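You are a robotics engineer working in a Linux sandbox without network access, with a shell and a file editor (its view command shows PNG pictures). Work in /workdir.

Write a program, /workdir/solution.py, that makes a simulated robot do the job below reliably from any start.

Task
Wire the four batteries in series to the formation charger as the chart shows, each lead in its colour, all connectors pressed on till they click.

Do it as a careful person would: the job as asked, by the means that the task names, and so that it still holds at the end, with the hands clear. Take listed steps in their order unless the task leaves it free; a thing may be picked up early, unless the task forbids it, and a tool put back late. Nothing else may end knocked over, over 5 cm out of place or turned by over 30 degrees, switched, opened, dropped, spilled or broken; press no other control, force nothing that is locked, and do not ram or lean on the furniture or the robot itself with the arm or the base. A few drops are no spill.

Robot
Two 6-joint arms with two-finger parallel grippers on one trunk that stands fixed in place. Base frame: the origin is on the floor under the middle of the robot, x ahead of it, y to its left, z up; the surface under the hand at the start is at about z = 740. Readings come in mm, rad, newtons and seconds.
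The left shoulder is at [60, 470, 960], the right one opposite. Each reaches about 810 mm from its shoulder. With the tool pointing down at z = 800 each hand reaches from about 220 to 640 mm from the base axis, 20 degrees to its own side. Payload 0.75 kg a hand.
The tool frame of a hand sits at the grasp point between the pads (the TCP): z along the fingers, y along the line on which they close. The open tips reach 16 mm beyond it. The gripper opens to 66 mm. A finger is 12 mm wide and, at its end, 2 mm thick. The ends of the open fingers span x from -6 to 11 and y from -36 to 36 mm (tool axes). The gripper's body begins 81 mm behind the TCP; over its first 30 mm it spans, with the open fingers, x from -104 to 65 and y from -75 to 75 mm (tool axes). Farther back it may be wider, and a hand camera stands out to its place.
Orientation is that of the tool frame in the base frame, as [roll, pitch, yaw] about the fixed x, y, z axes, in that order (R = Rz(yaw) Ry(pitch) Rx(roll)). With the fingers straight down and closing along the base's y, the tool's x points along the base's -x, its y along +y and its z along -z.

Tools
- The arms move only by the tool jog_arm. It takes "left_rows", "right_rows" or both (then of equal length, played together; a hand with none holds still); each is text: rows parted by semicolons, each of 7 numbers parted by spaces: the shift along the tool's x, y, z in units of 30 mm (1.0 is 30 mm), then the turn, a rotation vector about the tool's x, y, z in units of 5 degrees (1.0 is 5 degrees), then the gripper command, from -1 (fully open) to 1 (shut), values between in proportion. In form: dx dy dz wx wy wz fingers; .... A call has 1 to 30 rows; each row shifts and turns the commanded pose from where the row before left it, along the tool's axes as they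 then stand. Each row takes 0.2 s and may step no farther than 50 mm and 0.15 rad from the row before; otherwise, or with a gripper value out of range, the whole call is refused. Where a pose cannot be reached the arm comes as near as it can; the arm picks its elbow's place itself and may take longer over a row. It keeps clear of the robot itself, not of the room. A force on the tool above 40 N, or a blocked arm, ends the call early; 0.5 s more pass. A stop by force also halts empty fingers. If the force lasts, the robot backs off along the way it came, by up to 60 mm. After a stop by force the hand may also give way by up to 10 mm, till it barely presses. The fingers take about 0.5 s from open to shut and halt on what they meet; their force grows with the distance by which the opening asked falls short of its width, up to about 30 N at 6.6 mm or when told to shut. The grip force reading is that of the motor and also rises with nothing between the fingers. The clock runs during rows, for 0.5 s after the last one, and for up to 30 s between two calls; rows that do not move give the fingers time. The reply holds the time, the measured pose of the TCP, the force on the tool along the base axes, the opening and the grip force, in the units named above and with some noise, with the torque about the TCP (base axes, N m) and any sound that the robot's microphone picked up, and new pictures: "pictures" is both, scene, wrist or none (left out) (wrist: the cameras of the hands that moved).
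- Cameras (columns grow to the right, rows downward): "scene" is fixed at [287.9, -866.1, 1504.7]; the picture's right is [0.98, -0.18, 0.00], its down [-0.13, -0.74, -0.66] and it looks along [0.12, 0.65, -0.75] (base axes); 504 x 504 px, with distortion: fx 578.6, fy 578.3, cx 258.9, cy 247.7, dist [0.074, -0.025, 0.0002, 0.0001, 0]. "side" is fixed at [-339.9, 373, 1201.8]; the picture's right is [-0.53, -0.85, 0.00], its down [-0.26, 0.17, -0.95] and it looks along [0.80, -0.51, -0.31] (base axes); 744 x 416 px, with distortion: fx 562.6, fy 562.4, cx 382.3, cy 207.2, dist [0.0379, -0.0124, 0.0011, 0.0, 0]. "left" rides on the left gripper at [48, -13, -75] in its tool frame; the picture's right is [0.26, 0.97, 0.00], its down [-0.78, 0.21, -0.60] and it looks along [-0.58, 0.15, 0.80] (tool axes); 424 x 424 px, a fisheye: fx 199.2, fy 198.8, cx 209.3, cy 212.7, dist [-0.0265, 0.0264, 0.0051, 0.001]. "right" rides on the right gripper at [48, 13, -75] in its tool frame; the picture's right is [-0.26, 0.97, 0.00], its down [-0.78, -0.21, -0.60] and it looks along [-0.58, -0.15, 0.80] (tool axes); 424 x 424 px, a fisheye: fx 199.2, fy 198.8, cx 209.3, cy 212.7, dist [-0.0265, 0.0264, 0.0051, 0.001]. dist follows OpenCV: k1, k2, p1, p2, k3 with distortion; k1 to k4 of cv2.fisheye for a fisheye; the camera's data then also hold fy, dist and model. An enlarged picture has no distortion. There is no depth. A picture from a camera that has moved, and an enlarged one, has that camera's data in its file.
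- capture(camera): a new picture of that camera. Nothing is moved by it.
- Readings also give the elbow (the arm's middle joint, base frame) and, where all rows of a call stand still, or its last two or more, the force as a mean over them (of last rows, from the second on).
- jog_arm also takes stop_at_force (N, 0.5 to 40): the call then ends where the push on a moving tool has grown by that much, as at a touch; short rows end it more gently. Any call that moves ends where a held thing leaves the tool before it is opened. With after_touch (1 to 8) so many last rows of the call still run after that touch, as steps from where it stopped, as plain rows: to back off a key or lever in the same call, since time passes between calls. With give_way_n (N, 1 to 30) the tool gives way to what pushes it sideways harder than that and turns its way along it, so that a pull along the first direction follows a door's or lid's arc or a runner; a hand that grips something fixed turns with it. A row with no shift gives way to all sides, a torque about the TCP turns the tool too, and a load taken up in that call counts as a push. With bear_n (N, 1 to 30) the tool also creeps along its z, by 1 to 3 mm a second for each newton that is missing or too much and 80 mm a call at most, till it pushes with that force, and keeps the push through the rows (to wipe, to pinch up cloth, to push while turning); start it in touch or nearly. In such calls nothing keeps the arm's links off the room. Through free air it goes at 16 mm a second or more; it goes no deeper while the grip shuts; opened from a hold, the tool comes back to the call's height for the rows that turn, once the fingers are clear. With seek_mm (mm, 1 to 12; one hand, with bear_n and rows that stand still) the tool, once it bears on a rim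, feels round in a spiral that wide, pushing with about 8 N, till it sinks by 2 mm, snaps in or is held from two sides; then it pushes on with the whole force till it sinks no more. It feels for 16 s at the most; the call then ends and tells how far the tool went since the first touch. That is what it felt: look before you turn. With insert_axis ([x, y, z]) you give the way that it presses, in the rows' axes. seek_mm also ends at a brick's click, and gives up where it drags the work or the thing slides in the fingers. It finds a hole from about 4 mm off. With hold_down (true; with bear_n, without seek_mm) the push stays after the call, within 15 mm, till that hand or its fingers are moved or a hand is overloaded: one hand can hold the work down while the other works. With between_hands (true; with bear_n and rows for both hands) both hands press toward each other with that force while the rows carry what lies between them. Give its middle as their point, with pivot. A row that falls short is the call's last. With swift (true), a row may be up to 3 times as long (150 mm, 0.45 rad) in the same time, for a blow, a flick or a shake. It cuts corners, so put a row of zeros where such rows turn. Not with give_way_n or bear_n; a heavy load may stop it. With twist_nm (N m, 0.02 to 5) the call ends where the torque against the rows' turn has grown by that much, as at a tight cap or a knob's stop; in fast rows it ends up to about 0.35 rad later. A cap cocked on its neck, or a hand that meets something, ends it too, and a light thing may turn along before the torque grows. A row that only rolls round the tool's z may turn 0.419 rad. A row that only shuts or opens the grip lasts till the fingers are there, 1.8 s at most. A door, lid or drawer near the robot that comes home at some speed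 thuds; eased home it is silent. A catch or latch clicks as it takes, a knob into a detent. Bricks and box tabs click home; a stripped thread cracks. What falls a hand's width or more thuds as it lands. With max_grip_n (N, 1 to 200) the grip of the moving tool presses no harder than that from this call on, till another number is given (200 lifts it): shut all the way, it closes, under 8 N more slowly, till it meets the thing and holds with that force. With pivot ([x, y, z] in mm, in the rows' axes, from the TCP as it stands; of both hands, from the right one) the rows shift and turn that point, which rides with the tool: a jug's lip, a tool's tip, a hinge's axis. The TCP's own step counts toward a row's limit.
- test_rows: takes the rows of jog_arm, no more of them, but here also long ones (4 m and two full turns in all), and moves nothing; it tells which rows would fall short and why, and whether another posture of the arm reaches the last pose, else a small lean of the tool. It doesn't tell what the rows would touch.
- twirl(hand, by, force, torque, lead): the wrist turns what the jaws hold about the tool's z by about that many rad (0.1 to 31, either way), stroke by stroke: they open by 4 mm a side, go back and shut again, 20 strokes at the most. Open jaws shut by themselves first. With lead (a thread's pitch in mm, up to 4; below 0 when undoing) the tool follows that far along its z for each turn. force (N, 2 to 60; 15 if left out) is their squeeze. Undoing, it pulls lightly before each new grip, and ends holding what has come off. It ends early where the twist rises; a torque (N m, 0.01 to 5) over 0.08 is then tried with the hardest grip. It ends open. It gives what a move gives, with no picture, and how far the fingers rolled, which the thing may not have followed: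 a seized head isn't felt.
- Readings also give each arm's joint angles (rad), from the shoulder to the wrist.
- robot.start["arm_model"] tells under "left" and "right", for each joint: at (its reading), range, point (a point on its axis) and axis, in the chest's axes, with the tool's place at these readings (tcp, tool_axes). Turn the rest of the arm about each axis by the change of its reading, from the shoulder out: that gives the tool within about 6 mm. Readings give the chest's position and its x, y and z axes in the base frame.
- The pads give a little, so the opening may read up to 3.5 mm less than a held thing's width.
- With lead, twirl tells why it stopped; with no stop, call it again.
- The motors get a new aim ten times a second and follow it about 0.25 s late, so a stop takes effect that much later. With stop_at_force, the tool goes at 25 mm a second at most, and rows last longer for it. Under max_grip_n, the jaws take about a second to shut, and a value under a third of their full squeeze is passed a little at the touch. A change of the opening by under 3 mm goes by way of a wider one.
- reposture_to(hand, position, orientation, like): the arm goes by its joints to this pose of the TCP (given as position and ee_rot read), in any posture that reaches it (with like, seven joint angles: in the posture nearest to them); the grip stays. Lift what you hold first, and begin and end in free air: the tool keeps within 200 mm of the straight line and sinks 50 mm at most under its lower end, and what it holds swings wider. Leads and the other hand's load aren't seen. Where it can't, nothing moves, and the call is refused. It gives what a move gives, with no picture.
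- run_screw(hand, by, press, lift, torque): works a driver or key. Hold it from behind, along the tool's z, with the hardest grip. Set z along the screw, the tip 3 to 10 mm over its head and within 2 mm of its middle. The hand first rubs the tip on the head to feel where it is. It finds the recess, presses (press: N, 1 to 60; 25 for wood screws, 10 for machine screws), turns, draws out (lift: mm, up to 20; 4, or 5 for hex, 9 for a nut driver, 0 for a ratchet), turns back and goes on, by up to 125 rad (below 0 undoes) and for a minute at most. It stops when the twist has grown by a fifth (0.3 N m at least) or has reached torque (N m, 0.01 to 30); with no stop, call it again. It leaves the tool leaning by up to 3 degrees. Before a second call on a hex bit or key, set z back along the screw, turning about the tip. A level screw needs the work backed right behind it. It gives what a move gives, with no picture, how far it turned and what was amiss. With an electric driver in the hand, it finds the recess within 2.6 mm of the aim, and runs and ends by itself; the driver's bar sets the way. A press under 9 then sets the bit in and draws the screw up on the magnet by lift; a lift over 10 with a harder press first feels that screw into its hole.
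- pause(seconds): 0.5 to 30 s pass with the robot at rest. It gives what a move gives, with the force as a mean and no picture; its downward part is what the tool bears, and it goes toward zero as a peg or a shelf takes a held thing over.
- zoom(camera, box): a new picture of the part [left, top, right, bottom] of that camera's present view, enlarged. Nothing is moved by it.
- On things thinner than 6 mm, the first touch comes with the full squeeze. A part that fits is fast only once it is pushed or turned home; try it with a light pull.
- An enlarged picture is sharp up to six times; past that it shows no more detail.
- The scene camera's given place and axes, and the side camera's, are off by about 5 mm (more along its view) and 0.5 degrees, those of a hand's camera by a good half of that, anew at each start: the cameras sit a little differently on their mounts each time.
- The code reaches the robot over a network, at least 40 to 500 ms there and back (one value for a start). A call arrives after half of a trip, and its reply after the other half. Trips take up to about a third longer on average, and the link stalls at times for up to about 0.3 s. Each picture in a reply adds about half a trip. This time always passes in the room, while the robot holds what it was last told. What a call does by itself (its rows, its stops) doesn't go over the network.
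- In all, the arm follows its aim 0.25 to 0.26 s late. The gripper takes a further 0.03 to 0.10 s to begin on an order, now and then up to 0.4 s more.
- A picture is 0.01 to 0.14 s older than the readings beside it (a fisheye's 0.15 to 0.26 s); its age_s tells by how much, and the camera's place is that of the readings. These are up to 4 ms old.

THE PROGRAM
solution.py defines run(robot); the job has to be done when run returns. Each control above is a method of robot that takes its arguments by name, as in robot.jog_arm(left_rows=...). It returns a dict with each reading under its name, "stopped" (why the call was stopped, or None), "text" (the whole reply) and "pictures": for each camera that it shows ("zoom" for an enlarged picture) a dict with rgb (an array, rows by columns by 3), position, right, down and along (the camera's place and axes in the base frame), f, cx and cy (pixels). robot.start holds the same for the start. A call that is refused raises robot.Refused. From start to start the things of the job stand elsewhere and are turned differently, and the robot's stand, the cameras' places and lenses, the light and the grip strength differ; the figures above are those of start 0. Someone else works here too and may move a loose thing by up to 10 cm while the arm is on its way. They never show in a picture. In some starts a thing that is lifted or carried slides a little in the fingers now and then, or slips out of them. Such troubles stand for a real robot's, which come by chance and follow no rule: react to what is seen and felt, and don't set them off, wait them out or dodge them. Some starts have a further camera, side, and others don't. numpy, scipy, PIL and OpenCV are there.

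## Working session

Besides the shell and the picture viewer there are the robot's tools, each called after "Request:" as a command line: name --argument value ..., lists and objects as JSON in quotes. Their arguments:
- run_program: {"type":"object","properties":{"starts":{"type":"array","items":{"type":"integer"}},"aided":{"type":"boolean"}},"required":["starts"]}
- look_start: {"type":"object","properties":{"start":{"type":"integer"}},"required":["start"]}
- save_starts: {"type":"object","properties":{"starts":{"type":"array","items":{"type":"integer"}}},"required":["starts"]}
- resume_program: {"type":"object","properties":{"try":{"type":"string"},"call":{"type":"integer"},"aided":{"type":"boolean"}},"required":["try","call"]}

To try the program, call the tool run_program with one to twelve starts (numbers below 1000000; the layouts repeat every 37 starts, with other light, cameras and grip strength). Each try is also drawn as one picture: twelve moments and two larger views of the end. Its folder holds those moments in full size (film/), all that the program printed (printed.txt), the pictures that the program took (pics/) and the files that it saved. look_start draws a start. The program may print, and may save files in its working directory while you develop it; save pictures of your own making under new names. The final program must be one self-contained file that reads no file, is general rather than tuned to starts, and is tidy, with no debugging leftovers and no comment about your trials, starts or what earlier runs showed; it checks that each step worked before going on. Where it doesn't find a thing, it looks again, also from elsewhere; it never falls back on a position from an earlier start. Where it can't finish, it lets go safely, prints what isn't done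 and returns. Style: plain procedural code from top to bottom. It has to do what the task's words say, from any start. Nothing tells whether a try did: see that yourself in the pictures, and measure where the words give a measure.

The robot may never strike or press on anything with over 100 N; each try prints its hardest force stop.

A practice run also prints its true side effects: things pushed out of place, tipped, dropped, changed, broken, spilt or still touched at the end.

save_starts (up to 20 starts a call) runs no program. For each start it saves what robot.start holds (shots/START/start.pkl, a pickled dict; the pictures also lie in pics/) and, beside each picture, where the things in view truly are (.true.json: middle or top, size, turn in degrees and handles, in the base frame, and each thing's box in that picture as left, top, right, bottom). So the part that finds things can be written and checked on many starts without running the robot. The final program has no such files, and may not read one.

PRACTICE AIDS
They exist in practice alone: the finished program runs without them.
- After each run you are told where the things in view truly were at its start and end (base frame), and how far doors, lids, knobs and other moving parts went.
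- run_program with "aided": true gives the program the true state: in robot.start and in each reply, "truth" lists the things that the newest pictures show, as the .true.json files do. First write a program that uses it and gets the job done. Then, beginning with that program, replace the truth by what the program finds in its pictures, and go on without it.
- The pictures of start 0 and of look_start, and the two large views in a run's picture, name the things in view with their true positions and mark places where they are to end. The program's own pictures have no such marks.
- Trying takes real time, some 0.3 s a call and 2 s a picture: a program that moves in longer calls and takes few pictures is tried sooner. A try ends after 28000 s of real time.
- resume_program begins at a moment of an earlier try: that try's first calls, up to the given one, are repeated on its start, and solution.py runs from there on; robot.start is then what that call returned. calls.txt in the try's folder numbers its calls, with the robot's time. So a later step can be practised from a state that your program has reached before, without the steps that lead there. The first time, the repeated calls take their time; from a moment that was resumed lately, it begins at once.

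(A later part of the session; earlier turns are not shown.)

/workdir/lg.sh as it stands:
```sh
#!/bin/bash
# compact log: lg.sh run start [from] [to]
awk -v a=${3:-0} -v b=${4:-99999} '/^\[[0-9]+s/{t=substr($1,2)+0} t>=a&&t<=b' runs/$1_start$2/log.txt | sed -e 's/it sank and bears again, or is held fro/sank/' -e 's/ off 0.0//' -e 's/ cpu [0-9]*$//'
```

```bash
cd /workdir; ./lg.sh 022 1 | grep -v '^      (' | cut -c1-190 | head -330 | tail -270 | grep -v 'grip 0\|last_look \['
```

```text
[615s #247] lower_on_post B+ OK q [ 1.08  1.    0.63 -0.47  1.68 -1.25] (-62.6,-36.3,873.8) tilt 1 top@77 boot@-60/0 | true [-62. -36. 874.] err [-0.6 -0.3 -0.2] tilt 7 yaw -60.0
[622s #252] bear_down B+ FAILED (0.7,-2.0,835.0|1)(0.8,-2.0,834.7|7)(0.7,-1.8,833.6|11)(0.8,-1.4,831.1|12)(0.6,-1.5,831.2)
[636s #260] bear_down B+ OK (-2.9,6.3,856.3|10*)(-3.0,6.4,856.4)
[638s #261] press_top B+ OK (2.6,1.3,900.6|1)(-0.9,0.6,883.2)(0.0,-0.2,876.6)(-1.9,0.1,865.3)(-1.5,1.3,864.1|10*)(-1.6,1.4,864.2)(-1.9,1.6,909.0)
[658s #273] observe black
      bla (-124.7,30.5,757.7) tilt 8 top@-81 boot@146/5 flaw 0.14 -> (array([-154.,  -63.]), 6.8, True)
      bla (-154.3,-63.3,755.7) tilt 2 top@-39 boot@-78/-1 flaw 0.16 -> (array([-125.,   30.]), 6.8, True)
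      bla (-56.2,-186.8,750.5) tilt 90 top@-129 boot@-39/-18 flaw 0.32 -> (array([-62., -36.]), 6.8, False)
[658s #273] rate_options 1.99+0.00 right [ -56. -187.] A- lean 44 s 30.2 around 105  
[682s #279] examine True (-56.4,-186.2,750.5) tilt 90 top@-128 boot@-38/-15 flaw 0.20 margin 31 | true [ -57. -187.  751.] err [ 0.6  0.8 -0.5] tilt 90 yaw -38.0 
[682s #279] rate_options 2.06+0.00 right [ -56. -186.] A- lean 44 s 30.2 around 98  
[712s #293] pick lean 44 s 29.1 off 0.7 around 97 q [ 0.49  0.44  2.26  2.15  0.49 -2.42] 
[743s #300] lower_on_post A- OK q [ 1.11  0.59  1.45 -0.8   0.56 -1.99] (-64.5,36.5,874.4) tilt 0 top@20 boot@113/0 | true [-64.  35. 875.] err [-0.5  1.5 -0.6] tilt 1 yaw 109.0
[750s #305] bear_down A- FAILED (1.3,1.9,831.4|15)(1.3,2.0,831.4|11)(0.9,1.8,831.5|12)(1.1,1.7,831.2|14)(1.1,1.6,831.4)
[773s #319] bear_down A- FAILED (-13.5,-9.3,847.7|2)(-13.4,-7.0,847.0|12)(-14.6,-7.5,846.8|11)(-15.1,-8.0,846.6|12)(-15.6,-6.2,846.1|24)(-15.9,-6.0,846.0|23)(-12.8,-6.1,854.9)
[775s #320] press_top A- FAILED (4.7,-3.0,898.1|-1)(-0.9,3.3,881.5)(0.2,1.2,877.8)(1.5,-0.6,869.1)(1.1,-0.8,868.6|2)(1.2,1.4,867.9|12)(0.1,1.0,867.7|11)(-0.4,0.3,867.5|12)(-0.9,2.1,867.0|24)
[795s #333] bear_down A- FAILED (-14.9,-10.8,848.0|1)(-14.8,-10.2,847.8|5)(-15.0,-10.3,847.7|10)(-15.7,-10.4,847.2|16)(-15.8,-10.2,846.7|20)(-18.3,-6.7,845.2|28)(-17.0,-5.9,846.3)
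[797s #334] press_top A- FAILED (1.9,1.8,899.4|0)(-0.0,0.3,883.5)(0.4,1.3,881.4)(0.4,-0.7,872.1)(0.1,-0.3,877.7)(2.2,1.3,869.3)(-0.2,-2.1,868.7|1)(-0.1,-1.6,868.6|5)(-0.3,-1.7,868.5|10)(-1.0
[862s #365] observe black
      bla (-125.5,34.1,756.1) tilt 0 top@156 boot@146/-0 flaw 0.21 -> (array([-62., -36.]), 2.8, True)
      bla (-154.1,-63.2,755.2) tilt 1 top@26 boot@-78/0 flaw 0.21 -> None
      red (122.5,466.6,755.5) tilt 3 top@-119 boot@-144/-3 flaw 0.48 -> (array([160., 279.]), 99.0, True)
      red (160.3,279.1,753.8) tilt 2 top@179 boot@-127/-1 flaw 0.64 -> (array([122., 467.]), 99.0, True)
      blu (-87.9,361.5,755.7) tilt 1 top@-114 boot@84/1 flaw 0.19 -> (array([ 94., 371.]), 99.0, True)
      blu (94.1,370.8,755.2) tilt 1 top@148 boot@76/-0 flaw 0.51 -> (array([-88., 361.]), 99.0, True)
[862s #365] rate_options 0.04+0.00 left [-126.   34.] A- lean -12 s 11.0 around -165  
[903s #371] examine True (-125.5,33.9,755.4) tilt 1 top@75 boot@146/-0 flaw 0.08 margin 59 | true [-125.   34.  756.] err [-0.5 -0.1 -0.6] tilt 0 yaw 145.0 
[903s #371] rate_options 0.04+0.00 left [-126.   34.] A- lean -12 s 11.0 around -165  
[926s #381] pick lean -11 s 10.7 off 0.2 around -165 q [ 1.04  0.69  1.46 -0.17  0.85  0.8 ] 
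[936s #386] resume lead [-75.   7.   0. -28.   4.  -6.] q [ 0.97  0.69  1.14 -0.13  1.14  0.9 ] 
[941s #389] resume lead [-63.  -8.  -8. -29.   4.  -4.] q [ 0.98  0.7   1.17 -0.13  1.11  0.91] 
[947s #392] resume lead [-64. -38. -18. -25.  -0.  -3.] q [ 0.97  0.69  1.16 -0.13  1.12  0.9 ] 
[952s #395] lower_on_post A- FAILED q [ 0.97  0.68  1.14 -0.15  1.19  0.87] (-76.8,26.2,874.9) tilt 1 top@15 boot@156/0 | true [-77.  26. 876.] err [ 0.2  0.2 -1.1] tilt 1 yaw 156.0
[956s #397] look_in_hand lean -12 s 10.4 off 0.3 around -163 mouth moved [-0.1  0.  -0.3] now (-132.6,34.7,790.9) tilt 23 top@35 boot@-166/22 | true [-133.   35.  792.] err [ 0.4 -0.3 -1.1] 
[967s #402] resume lead [-82.   4.  -1. -26.  10.  -4.] q [ 0.99  0.75  1.02 -0.18  1.26  1.33] 
[974s #406] resume lead [-89. -20.   0. -33.   1.   4.] q [ 0.99  0.73  1.08 -0.17  1.21  1.34] 
[980s #409] resume lead [-65.  -1.  -7. -22.   3.   0.] q [ 0.99  0.75  1.06 -0.17  1.23  1.34] 
[982s #411] lower_on_post A- FAILED q [ 0.99  0.74  1.03 -0.18  1.32  1.31] (-76.4,27.4,875.0) tilt 1 top@-0 boot@179/1 | true [-77.  27. 875.] err [0.6 0.4 0. ] tilt 1 yaw -179.0
[986s #413] look_in_hand lean -7 s 10.5 off 0.1 around -161 mouth moved [-0.5 -0.   0.1] now (-150.0,-7.7,789.8) tilt 19 top@16 boot@175/18 | true [-150.   -8.  790.] err [ 0.   0.3 -0.2] ti
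[997s #418] resume lead [-84.   1.  -3. -37.   1.  -4.] q [ 0.96  0.76  1.   -0.09  1.28  1.19] 
[1005s #422] resume lead [-88. -32.  -2. -34.  -0.   3.] q [ 0.96  0.75  1.05 -0.09  1.25  1.19] 
[1012s #426] lower_on_post A- FAILED q [ 0.96  0.76  1.   -0.11  1.35  1.17] (-77.6,28.4,873.8) tilt 2 top@-25 boot@172/2 | true [-78.  28. 874.] err [ 0.4  0.4 -0.2] tilt 6 yaw 176.0
[1014s #428] look_in_hand lean -11 s 10.6 around -161 mouth moved [0.7 0.  0. ] now (-117.9,42.2,882.1) tilt 26 top@54 boot@-149/24 | true [-118.   43.  882.] err [ 0.1 -0.8  0.1] tilt 29 ya
[1025s #433] resume lead [-80.  -7.   8. -35.  -9.   0.] q [ 0.98  0.81  0.92 -0.16  1.38  1.62] 
[1032s #437] resume lead [-84. -32.  -7. -31.   2.   5.] q [ 0.98  0.79  0.98 -0.16  1.33  1.62] 
[1039s #441] lower_on_post A- FAILED q [ 0.98  0.79  0.96 -0.17  1.4   1.6 ] (-76.8,28.2,873.0) tilt 1 top@27 boot@-166/1 | true [-77.  28. 874.] err [ 0.2  0.2 -1. ] tilt 5 yaw -161.0
[1039s #441] resting_poses (-143.0,145.0,761.2) tilt 19 top@-135 boot@-155/-18 
[1053s #447] set_down done 
[1103s #469] observe black
      bla (-136.8,-2.7,751.6) tilt 92 top@-7 boot@-99/-37 flaw 0.18 -> (array([-152.,  129.]), 27.7, True)
      bla (-151.9,129.5,754.9) tilt 0 top@10 boot@-179/0 flaw 0.25 -> (array([-137.,   -3.]), 27.7, True)
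      bla (-93.0,67.6,818.7) tilt 89 top@122 boot@31/48 flaw 1.05 -> (array([-62., -36.]), 27.7, True)
      blu (-86.7,357.9,759.8) tilt 35 top@66 boot@113/-26 flaw 0.66 -> None
[1103s #469] rate_options 2.21+0.00 left [-93.  68.] A- lean -57 s 30.2 around 98  
[1128s #475] examine False (-93.0,67.6,818.7) tilt 89 top@122 boot@31/48 flaw 1.05 margin 0 | true [-60.  37. 848.] err [-33.   30.6 -29.3] tilt 9 yaw 107.0 
[1177s #497] observe black
      bla (-136.8,-2.6,750.8) tilt 91 top@-7 boot@-97/-18 flaw 0.19 -> (array([-95.,  79.]), 9.9, False)
      bla (-152.1,129.4,755.1) tilt 0 top@-133 boot@-179/-0 flaw 0.21 -> (array([-62., -36.]), 9.9, False)
      bla (-94.6,79.0,810.5) tilt 38 top@180 boot@23/35 flaw 0.95 -> (array([-137.,   -3.]), 9.9, False)
      blu (-87.1,360.2,759.5) tilt 28 top@67 boot@-16/-4 flaw 0.56 -> None
[1177s #497] rate_options 0.00+0.00 left [-152.  129.] A- lean 0 s 11.0 around 172  
[1206s #504] examine True (-151.9,129.7,755.5) tilt 1 top@-69 boot@-179/0 flaw 0.05 margin 63 | true [-152.  130.  756.] err [ 0.1 -0.3 -0.5] tilt 0 yaw -179.0 
[1206s #504] rate_options 0.00+0.00 left [-152.  130.] A- lean 0 s 11.0 around 172  
[1231s #516] pick lean -0 s 8.5 off 0.6 around 172 q [ 0.92  0.52  1.78 -0.02  0.84  0.81] 
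[1242s #521] resume lead [-87.   7.   6. -24. -16.  -8.] q [0.92 0.81 0.9  0.02 1.38 0.79] 
[1247s #524] resume lead [-62. -18.   7. -18. -10.  -5.] q [0.92 0.8  0.95 0.02 1.34 0.79] 
[1253s #527] resume lead [-65.   2.  -8. -21.  -8. -10.] q [0.92 0.81 0.94 0.03 1.35 0.79] 
[1259s #531] lower_on_post A- FAILED q [ 0.92  0.8   0.92 -0.    1.42  0.77] (-75.1,26.7,875.7) tilt 0 top@5 boot@179/0 | true [-75.  27. 868.] err [-0.1 -0.3  7.7] tilt 12 yaw -168.0
[1262s #533] look_in_hand lean -7 s 16.4 off 0.2 around 161 mouth moved [2.5 0.  7.7] now (-136.3,33.5,824.9) tilt 30 top@32 boot@-126/28 | true [-136.   34.  825.] err [-0.3 -0.5 -0.1] tilt
[1274s #538] resume lead [-79.   2.  -8. -34.   5.  -3.] q [ 0.95  0.75  1.02 -0.08  1.28  1.05] 
[1281s #542] resume lead [-86. -29.  -8. -30.   2.   3.] q [ 0.95  0.74  1.06 -0.08  1.24  1.05] 
[1288s #546] lower_on_post A- FAILED q [ 0.95  0.73  1.03 -0.1   1.32  1.02] (-75.9,27.1,877.1) tilt 1 top@21 boot@-159/1 | true [-76.  27. 877.] err [0.1 0.1 0.1] tilt 8 yaw -158.0
[1292s #548] look_in_hand lean -13 s 16.1 off 0.3 around 162 mouth moved [ 2.   0.  -0.6] now (-118.0,40.3,832.5) tilt 28 top@47 boot@-115/27 | true [-118.   41.  832.] err [ 0.  -0.7  0.5] 
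[1302s #553] resume lead [-81.   1.  -5. -28.   2.  -3.] q [ 0.98  0.7   1.1  -0.18  1.18  1.13] 
[1309s #557] resume lead [-89. -21.  -5. -28.   1.  -2.] q [ 0.99  0.69  1.15 -0.18  1.14  1.14] 
[1316s #561] lower_on_post A- FAILED q [ 0.99  0.69  1.12 -0.2   1.24  1.11] (-78.1,31.4,872.4) tilt 1 top@-31 boot@-158/1 | true [-78.  32. 872.] err [-0.1 -0.6  0.4] tilt 8 yaw -158.0
[1320s #563] look_in_hand lean -13 s 16.1 off 1.1 around 162 mouth moved [ 0.8  0.  -0.2] now (-117.0,43.3,832.2) tilt 22 top@48 boot@-115/21 | true [-116.   45.  832.] err [-1.  -1.7  0.2] 
[1331s #568] resume lead [-79.   2.  -6. -32.   4.  -4.] q [ 0.98  0.71  1.1  -0.18  1.19  1.13] 
[1338s #572] resume lead [-91. -29.   7. -32. -15.   1.] q [ 0.99  0.7   1.13 -0.18  1.16  1.13] 
[1345s #576] lower_on_post A- FAILED q [ 0.98  0.7   1.1  -0.19  1.24  1.1 ] (-75.1,26.2,873.6) tilt 1 top@16 boot@-158/1 | true [-74.  27. 874.] err [-1.1 -0.8 -0.4] tilt 12 yaw -159.0
[1345s #576] resting_poses (-143.0,65.0,761.5) tilt 23 top@-135 boot@64/22 
[1361s #582] set_down done 
[1412s #604] observe black
      bla (-119.1,62.8,750.4) tilt 90 top@-11 boot@80/-85 flaw 0.16 -> (array([-62., -36.]), 3.5, True)
      bla (-150.1,19.1,751.0) tilt 89 top@-76 boot@-166/-18 flaw 0.19 -> (array([-104.,   88.]), 3.5, False)
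      bla (-104.3,88.3,750.8) tilt 90 top@77 boot@167/78 flaw 0.82 -> (array([-150.,   19.]), 3.5, False)
      blu (-87.0,358.0,759.8) tilt 33 top@63 boot@112/-23 flaw 0.55 -> None
[1412s #604] rate_options 6.24+0.00 left [-119.   63.] A- lean -112 s 5.5 around -8 MOVE 
[1438s #610] examine True (-119.0,63.6,751.4) tilt 91 top@172 boot@73/-81 flaw 0.12 margin 4 | true [-119.   64.  751.] err [ 0.  -0.4  0.4] tilt 90 yaw 81.0 
[1438s #610] rate_options 1.76+0.00 left [-119.   64.] A- lean 63 s 30.2 around -173  
[1462s #620] pick FAILED 
[1539s #652] observe black
      bla (-152.4,17.0,750.5) tilt 90 top@-36 boot@-126/2 flaw 0.23 -> None
      bla (-119.1,70.5,750.3) tilt 90 top@-21 boot@69/-10 flaw 0.24 -> (array([-62., -36.]), 13.5, True)
      red (122.6,467.0,754.9) tilt 3 top@-124 boot@-144/-3 flaw 0.55 -> (array([160., 279.]), 99.0, True)
      red (160.2,278.8,754.1) tilt 1 top@153 boot@-127/-0 flaw 0.67 -> (array([123., 467.]), 99.0, True)
      blu (-87.9,361.2,756.1) tilt 1 top@-109 boot@83/1 flaw 0.29 -> (array([ 94., 371.]), 99.0, True)
      blu (94.2,370.8,754.7) tilt 1 top@134 boot@77/-1 flaw 0.45 -> (array([-88., 361.]), 99.0, True)
[1539s #652] rate_options 5.29+0.00 left [-119.   70.] A- lean 100 s 5.5 around 98 MOVE 
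[1584s #658] examine True (-118.7,71.2,751.3) tilt 89 top@-21 boot@69/-15 flaw 0.26 margin 68 | true [-119.   71.  751.] err [0.3 0.2 0.3] tilt 90 yaw 68.0 
[1584s #658] rate_options 5.29+0.00 left [-119.   71.] A- lean -100 s 8.0 around -75 MOVE 
[1609s #669] pick FAILED 
[1680s #701] observe black
      bla (-152.4,16.7,750.8) tilt 90 top@-37 boot@-127/2 flaw 0.22 -> None
      bla (-119.1,72.3,751.1) tilt 90 top@-20 boot@70/-8 flaw 0.29 -> (array([-62., -36.]), 16.2, True)
      red (122.5,466.9,754.6) tilt 4 top@-124 boot@-144/-3 flaw 0.55 -> (array([160., 279.]), 99.0, True)
      red (160.1,278.9,754.2) tilt 1 top@-169 boot@-127/-1 flaw 0.73 -> (array([123., 467.]), 99.0, True)
      blu (-87.9,361.3,755.7) tilt 0 top@-86 boot@84/0 flaw 0.23 -> (array([ 94., 371.]), 99.0, True)
      blu (94.1,370.7,755.0) tilt 1 top@134 boot@77/-0 flaw 0.43 -> (array([-88., 361.]), 99.0, True)
[1680s #701] rate_options 5.24+0.00 left [-119.   72.] A- lean 100 s 8.0 around 98 MOVE 
[1724s #707] examine True (-118.8,72.5,750.6) tilt 90 top@-22 boot@68/-15 flaw 0.23 margin 41 | true [-119.   73.  751.] err [ 0.2 -0.5 -0.4] tilt 90 yaw 68.0 
[1724s #707] rate_options 5.21+0.00 left [-119.   73.] A- lean 100 s 8.0 around 105 MOVE 
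[1746s #718] pick FAILED 
[1821s #751] observe black
      bla (-152.1,17.0,750.8) tilt 90 top@-37 boot@-127/3 flaw 0.21 -> None
      bla (-118.8,73.8,751.0) tilt 91 top@-20 boot@70/-6 flaw 0.28 -> (array([-62., -36.]), 17.7, True)
      red (122.5,466.9,755.1) tilt 3 top@-121 boot@-144/-3 flaw 0.55 -> (array([160., 279.]), 99.0, True)
      red (160.1,278.9,753.9) tilt 1 top@-161 boot@-127/-1 flaw 0.73 -> (array([122., 467.]), 99.0, True)
      blu (-87.8,361.3,755.8) tilt 1 top@-89 boot@83/1 flaw 0.26 -> (array([ 94., 371.]), 99.0, True)
      blu (94.1,370.8,755.2) tilt 1 top@152 boot@76/-0 flaw 0.44 -> (array([-88., 361.]), 99.0, True)
[1821s #751] rate_options 5.92+0.00 left [-119.   74.] A- lean -90 s 5.5 around -75 MOVE 
[1860s #758] examine True (-118.6,74.1,750.4) tilt 92 top@-20 boot@70/3 flaw 0.25 margin 49 | true [-119.   74.  751.] err [ 0.4  0.1 -0.6] tilt 90 yaw 69.0 
[1860s #758] rate_options 5.88+0.00 left [-119.   74.] A- lean -90 s 5.5 around -83 MOVE 
[1881s #767] pick FAILED 
[1956s #799] observe black
      bla (-152.2,17.1,750.5) tilt 90 top@-38 boot@-128/6 flaw 0.21 -> (array([-102.,  106.]), 16.7, True)
      bla (-119.3,74.1,750.9) tilt 90 top@157 boot@67/8 flaw 0.26 -> (array([-62., -36.]), 16.7, True)
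      bla (-101.7,105.5,798.7) tilt 17 top@-39 boot@-45/-16 flaw 0.38 -> (array([-152.,   17.]), 16.7, True)
      red (122.4,467.0,754.8) tilt 4 top@-124 boot@-144/-3 flaw 0.52 -> (array([160., 279.]), 99.0, True)
      red (160.0,279.0,753.7) tilt 1 top@-163 boot@-127/-1 flaw 0.70 -> (array([122., 467.]), 99.0, True)
      blu (-88.0,361.4,755.6) tilt 1 top@-104 boot@84/1 flaw 0.25 -> (array([ 94., 371.]), 99.0, True)
      blu (93.9,370.8,754.9) tilt 1 top@117 boot@76/-1 flaw 0.44 -> (array([-88., 361.]), 99.0, True)
[1956s #799] rate_options 0.71+1.04 left [-102.  106.] B- lean -35 s 11.0 around 38  
[1993s #805] examine False (-101.7,105.5,798.7) tilt 17 top@-39 boot@-45/-16 flaw 0.38 margin 0 | true [-119.   75.  751.] err [17.3 30.5 47.7] tilt 90 yaw 69.0 
[2045s #827] resume lead [  3.  19. -78.   1.  33.  14.] q [0.37 0.81 0.76 0.36 1.35 1.1 ] 
[2045s #828] observe black
      bla (-152.2,16.6,751.1) tilt 90 top@-40 boot@-130/3 flaw 0.14 -> (array([-85.,   7.]), 8.7, False)
      bla (-119.1,74.0,750.9) tilt 90 top@-22 boot@68/9 flaw 0.28 -> (array([-62., -36.]), 8.7, True)
      bla (-84.9,7.0,804.2) tilt 65 top@-55 boot@95/62 flaw 1.15 -> (array([-152.,   17.]), 8.7, False)
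      blu (-86.7,358.0,759.9) tilt 33 top@64 boot@113/-23 flaw 0.65 -> None
[2045s #828] rate_options 2.24+2.63 right [-152.   17.] B- lean 70 s 5.5 around -83  
[2082s #835] examine True (-151.8,18.6,749.7) tilt 91 top@-37 boot@-127/9 flaw 0.10 margin 82 | true [-151.   18.  751.] err [-0.8  0.6 -1.3] tilt 90 yaw -128.0 
[2082s #835] rate_options 3.00+2.63 right [-152.   19.] B- lean 70 s 5.5 around -75 
[2108s #846] pick lean 70 s 5.6 off 0.1 around -75 q [ 0.98  0.82  1.25  0.45  0.98 -1.76] 
[2134s #852] lower_on_post B- OK q [ 1.2   0.78  1.51 -1.21  1.45 -0.86] (-62.1,-126.2,873.5) tilt 1 top@36 boot@-135/1 | true [ -61. -127.  874.] err [-1.1  0.8 -0.5] tilt 1 yaw -130.0
[2140s #857] bear_down B- FAILED (-0.9,0.3,831.1|-1)(-0.8,0.2,830.9|8)(-0.7,0.3,830.9|14)(-0.8,0.3,830.7|17)(-0.9,0.3,831.1)
[2160s #867] bear_down B- OK (4.3,3.4,866.8|6)(4.6,2.4,865.2|14*)(4.1,2.0,865.1)
[2162s #868] press_top B- OK (0.3,2.1,900.6|1)(0.1,-1.2,882.3)(0.0,0.1,877.1)(0.2,1.5,865.9)(-0.2,0.8,865.5|6)(0.1,-0.2,863.8|14*)(-0.4,-0.6,863.8)(-0.7,-1.0,905.7)
[2174s #874] resume lead [  0. -26.  50.  -8. -24.  -5.] q [0.34 1.02 0.54 0.32 1.52 0.74] 
[2229s #900] observe black
      bla (-128.7,-44.6,750.7) tilt 91 top@110 boot@-160/-14 flaw 0.24 -> (array([ -62., -124.]), 15.2, True)
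      red (122.5,466.9,755.2) tilt 3 top@-120 boot@-143/-3 flaw 0.55 -> (array([160., 279.]), 99.0, True)
      red (160.1,279.0,753.3) tilt 1 top@167 boot@-127/-0 flaw 0.66 -> (array([122., 467.]), 99.0, True)
      blu (-88.0,361.4,755.8) tilt 0 top@-105 boot@83/0 flaw 0.23 -> (array([ 94., 371.]), 99.0, True)
      blu (94.2,370.8,755.2) tilt 1 top@168 boot@77/0 flaw 0.45 -> (array([-88., 361.]), 99.0, True)
[2229s #900] rate_options 1.88+0.00 right [-129.  -45.] C+ lean 63 s 5.5 around 98  
[2266s #907] examine True (-129.7,-42.8,751.7) tilt 87 top@112 boot@-159/-25 flaw 0.13 margin 60 | true [-129.  -43.  751.] err [-0.7  0.2  0.7] tilt 90 yaw -160.0 
[2266s #907] rate_options 1.42+0.00 right [-130.  -43.] C+ lean 63 s 8.0 around 105  
[2288s #919] pick lean 63 s 7.9 off 0.6 around 105 q [ 1.14  0.87  1.17 -0.42  1.31  2.52] 
[2314s #926] lower_on_post C+ OK q [0.31 0.93 1.09 1.15 1.34 1.19] (62.0,-125.2,877.8) tilt 0 top@65 boot@-180/0 | true [  62. -124.  877.] err [-0.  -1.2  0.8] tilt 3 yaw -172.0
[2339s #940] observe blue
      blu (-87.9,361.1,755.8) tilt 0 top@-157 boot@83/0 flaw 0.12 -> (array([ 94., 370.]), 99.0, True)
      blu (94.2,370.4,755.0) tilt 0 top@87 boot@75/-0 flaw 0.32 -> (array([-88., 361.]), 99.0, True)
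      red (160.2,278.5,754.5) tilt 4 top@167 boot@-125/-2 flaw 0.31 -> (array([122., 466.]), 99.0, True)
      red (121.5,466.3,756.5) tilt 6 top@-152 boot@-142/-6 flaw 0.47 -> (array([160., 279.]), 99.0, True)
[2339s #940] rate_options 0.08+0.32 left [-88. 361.] charger- lean 0 s 11.0 around -165  
[2359s #946] examine True (-87.8,361.1,755.9) tilt 0 top@39 boot@83/-0 flaw 0.05 margin 38 | true [-88. 361. 756.] err [ 0.2  0.1 -0.1] tilt 0 yaw 83.0 
[2359s #946] rate_options 0.08+0.32 left [-88. 361.] charger- lean 0 s 11.0 around -165  
[2381s #958] pick lean 0 s 9.3 off 0.3 around -165 q [ 0.33  0.32  2.15  0.    0.66 -1.11] 
[2403s #965] lower_on_post charger- OK q [ 0.48  0.69  1.11  0.    1.34 -1.21] (60.8,222.7,877.9) tilt 0 top@91 boot@68/-0 | true [ 60. 222. 879.] err [ 0.8  0.7 -1.1] tilt 1 yaw 68.0
[2410s #970] bear_down charger- FAILED (0.3,0.0,834.5|-2)(0.5,0.0,834.3|6)(0.6,0.0,833.4|10)(0.4,-0.0,832.6|11)(0.4,-0.2,836.1)
[2431s #983] bear_down charger- OK (1.5,0.9,861.9|7)(1.5,1.0,860.3|14)(-1.9,0.8,856.3|17*)(-2.3,0.8,856.7)
[2433s #984] press_top charger- OK (3.9,-2.9,902.2|2)(-0.8,-0.1,883.3)(-0.5,-0.2,879.3)(-0.9,1.2,874.2)(-0.1,0.6,878.5)(2.2,1.0,868.6)(1.5,1.2,867.9|7)(1.5,1.3,866.3|14)(-1.8,1.1,862.3|17*)(
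[2448s #994] observe blue
      blu (85.4,347.2,754.9) tilt 0 top@-24 boot@61/-0 flaw 0.21 -> (array([ 62., 220.]), 99.0, True)
      red (96.1,445.6,756.7) tilt 5 top@-145 boot@-123/-4 flaw 0.41 -> (array([159., 275.]), 99.0, False)
      red (159.2,275.0,753.2) tilt 5 top@177 boot@-94/-0 flaw 0.48 -> (array([ 96., 446.]), 99.0, False)
[2448s #994] rate_options 0.70+0.00 left [ 85. 347.] D- lean -12 s 30.2 around -135  
[2469s #1000] examine True (85.2,347.6,755.6) tilt 3 top@24 boot@61/-2 flaw 0.15 margin 64 | true [ 86. 348. 757.] err [-0.8 -0.4 -1.4] tilt 0 yaw 63.0 
[2469s #1000] rate_options 0.70+0.00 left [ 85. 348.] D- lean 12 s 30.2 around 53  
[2488s #1009] pick lean 12 s 30.4 off 0.2 around 52 q [0.15 0.68 1.43 0.23 0.98 2.02] 
[2505s #1016] lower_on_post D- OK q [0.55 0.87 0.75 0.19 1.47 1.86] (64.1,130.2,873.0) tilt 1 top@-88 boot@24/0 | true [ 64. 130. 874.] err [ 0.1  0.2 -1. ] tilt 3 yaw 25.0
[2512s #1021] bear_down D- FAILED (0.3,-2.2,834.8|-1)(0.3,-2.1,834.7|3)(0.3,-2.2,833.5|8)(0.2,-2.2,833.5|9)(-0.0,-1.9,834.1)
[2535s #1035] bear_down D- FAILED (0.6,2.1,841.3|4)(1.1,5.5,839.6|8)(5.1,6.7,837.5|14)(3.1,7.7,837.1|13)(1.8,8.4,836.4|19)(3.3,7.2,835.6|26)(3.7,4.9,839.3)
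[2536s #1036] press_top D- FAILED (0.5,-2.0,894.3|0)(0.9,0.4,883.7)(-0.6,-0.8,876.7)(-0.1,0.4,869.1)(0.5,1.5,868.5|4)(1.1,4.8,866.8|8)(4.8,6.0,864.6|14)(3.0,6.8,864.3|13)(1.8,7.6,863.6|19)(3
[2553s #1047] bear_down D- FAILED (-0.1,-0.4,837.6|5)(-1.4,0.2,837.3|4)(-1.3,0.3,837.0|12)(-2.3,0.6,836.7|14)(-2.4,0.2,836.4|19)(-3.7,-2.4,835.4|21)(-4.5,-2.1,836.8)
[2555s #1048] press_top D- FAILED (-1.0,0.1,894.7|-0)(1.3,-2.2,884.5)(-0.2,-0.4,876.6)(-0.1,-1.0,864.6*)(-0.2,-0.9,864.8|5)(-1.4,-0.4,864.5|4)(-1.4,-0.3,864.2|12)(-2.3,-0.1,863.9|14)(-2.4,-0
[2611s #1079] observe blue
      bla (70.8,179.6,737.7) tilt 124 top@20 boot@130/-27 flaw 0.74 -> (array([-62., -36.]), 99.0, False)
      red (177.7,280.1,748.9) tilt 103 top@61 boot@-33/-15 flaw 1.31 -> None
[2681s #1112] observe blue
      red (177.4,279.3,749.9) tilt 90 top@61 boot@-29/-18 flaw 0.48 -> (array([124., 305.]), 99.0, True)
      red (124.4,305.0,758.5) tilt 27 top@-166 boot@172/-25 flaw 1.03 -> (array([177., 279.]), 99.0, True)
[2751s #1145] observe blue
      red (177.4,279.3,749.7) tilt 90 top@61 boot@-29/-17 flaw 0.44 -> (array([125., 304.]), 99.0, True)
      red (125.2,304.5,756.7) tilt 26 top@-167 boot@174/-25 flaw 0.96 -> (array([177., 279.]), 99.0, True)
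[2820s #1178] observe blue
      red (177.3,279.2,749.8) tilt 90 top@60 boot@-30/-17 flaw 0.44 -> (array([124., 305.]), 99.0, False)
      red (124.3,304.8,758.1) tilt 27 top@-164 boot@176/-26 flaw 0.96 -> (array([177., 279.]), 99.0, False)
[2893s #1211] observe blue
      red (177.4,279.2,749.9) tilt 90 top@60 boot@-30/-18 flaw 0.41 -> (array([124., 305.]), 99.0, True)
      red (123.9,304.6,758.6) tilt 29 top@-162 boot@173/-27 flaw 0.97 -> (array([177., 279.]), 99.0, True)
[2964s #1244] observe blue
      red (177.5,279.2,749.9) tilt 89 top@61 boot@-29/-17 flaw 0.45 -> (array([118., 304.]), 99.0, True)
      red (118.3,304.4,753.0) tilt 91 top@20 boot@-69/55 flaw 0.98 -> (array([177., 279.]), 99.0, True)
[3035s #1277] observe blue
      red (177.4,279.2,749.9) tilt 90 top@60 boot@-30/-17 flaw 0.45 -> (array([124., 305.]), 99.0, True)
      red (123.9,304.8,758.7) tilt 29 top@-161 boot@173/-26 flaw 0.98 -> (array([177., 279.]), 99.0, True)
[3059s #1288] observe red
      red (176.6,279.3,750.8) tilt 89 top@61 boot@-28/-15 flaw 0.28 -> (array([117., 305.]), 99.0, True)
      red (117.0,304.7,757.1) tilt 63 top@-171 boot@-39/52 flaw 0.78 -> (array([177., 279.]), 99.0, True)
[3059s #1288] rate_options 2.62+2.77 left [177. 279.] charger+ lean 70 s 30.2 around -120 
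[3084s #1294] examine True (177.9,281.5,754.3) tilt 43 top@-134 boot@-81/-29 flaw 0.39 margin 0 | true [177. 280. 751.] err [0.9 1.5 3.3] tilt 90 yaw -30.0 
[3084s #1294] rate_options 1.43+2.80 left [178. 281.] A+ lean 44 s 30.2 around 150 
[3118s #1309] pick FAILED 
[3133s #1319] observe red
      red (177.3,279.4,749.9) tilt 88 top@60 boot@-29/-26 flaw 0.59 -> (array([120., 304.]), 99.0, True)
      red (119.7,304.4,753.4) tilt 97 top@-157 boot@-68/7 flaw 0.68 -> (array([177., 279.]), 99.0, True)
[3133s #1319] rate_options 2.97+2.77 left [177. 279.] charger+ lean -80 s 30.2 around 45 
[3144s #1321] resume lead [  2.  37. -72. -12.  34.  16.] q [0.2  1.02 0.6  0.22 1.41 1.95] 
[3154s #1326] examine True (177.7,279.3,750.6) tilt 92 top@59 boot@-32/-10 flaw 0.78 margin 55 | true [178. 280. 751.] err [-0.3 -0.7 -0.4] tilt 90 yaw -31.0 
[3154s #1326] rate_options 2.81+2.77 left [178. 279.] charger+ lean -80 s 8.0 around 68  
[3183s #1341] pick lean -81 s 9.2 off 1.7 around 67 q [0.23 1.06 0.76 0.26 1.19 1.16] 
[3201s #1348] lower_on_post charger+ OK q [ 1.1   0.7   1.82 -1.31  1.54  2.52] (-59.1,225.4,873.6) tilt 1 top@-36 boot@-30/-1 | true [-59. 226. 874.] err [-0.1 -0.6 -0.4] tilt 1 yaw -20.0
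[3208s #1353] bear_down charger+ OK (-0.0,-0.9,834.9|6)(0.0,-1.0,834.5|10)(-0.1,-1.0,833.6|11)(-0.2,-1.0,829.5|11*)(-0.3,-1.1,829.9)
[3230s #1366] observe red
      red (122.7,304.9,772.5) tilt 71 top@-5 boot@-124/55 flaw 0.12 -> (array([-62., 220.]), 99.0, True) 
[3230s #1366] rate_options 1.82+0.00 left [123. 305.] A+ lean -70 s 30.2 around 128  
[3245s #1372] examine True (122.4,304.6,773.3) tilt 71 top@-5 boot@-126/56 flaw 0.24 margin 16 | true [123. 305. 773.] err [-0.6 -0.4  0.3] tilt 70 yaw -130.0 
[3245s #1372] rate_options 1.83+0.00 left [122. 305.] A+ lean -70 s 30.2 around 128  
[3274s #1388] pick FAILED 
[3289s #1398] observe red
      red (122.8,303.4,771.2) tilt 72 top@2 boot@-126/62 flaw 0.61 -> (array([-62., 220.]), 99.0, True) 
[3289s #1398] rate_options 1.73+0.00 left [123. 303.] A+ lean 70 s 30.2 around -15  
[3305s #1404] examine True (122.6,304.9,772.9) tilt 70 top@-3 boot@-128/57 flaw 0.05 margin 85 | true [123. 305. 773.] err [-0.4 -0.1 -0.1] tilt 69 yaw -131.0 
[3305s #1404] rate_options 2.30+0.00 left [123. 305.] A+ lean 70 s 30.2 around -8  
[3334s #1418] pick FAILED 
[3352s #1428] observe red
      red (119.3,308.6,764.1) tilt 40 top@33 boot@-112/35 flaw 0.18 -> (array([-62., 220.]), 99.0, True) 
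[3352s #1428] rate_options 0.83+0.00 left [119. 309.] A+ lean -35 s 14.0 around 165  
[3368s #1434] examine True (118.7,308.5,765.8) tilt 52 top@30 boot@-120/48 flaw 0.11 margin 56 | true [119. 309. 767.] err [-0.3 -0.5 -1.2] tilt 53 yaw -126.0 
[3368s #1434] rate_options 0.71+0.00 left [119. 309.] A+ lean -44 s 14.0 around 165  
[3393s #1447] pick FAILED 
[3430s #1466] observe red
      red (119.3,308.3,766.9) tilt 122 top@-151 boot@-103/47 flaw 0.96 -> (array([-62., 220.]), 99.0, False)
```

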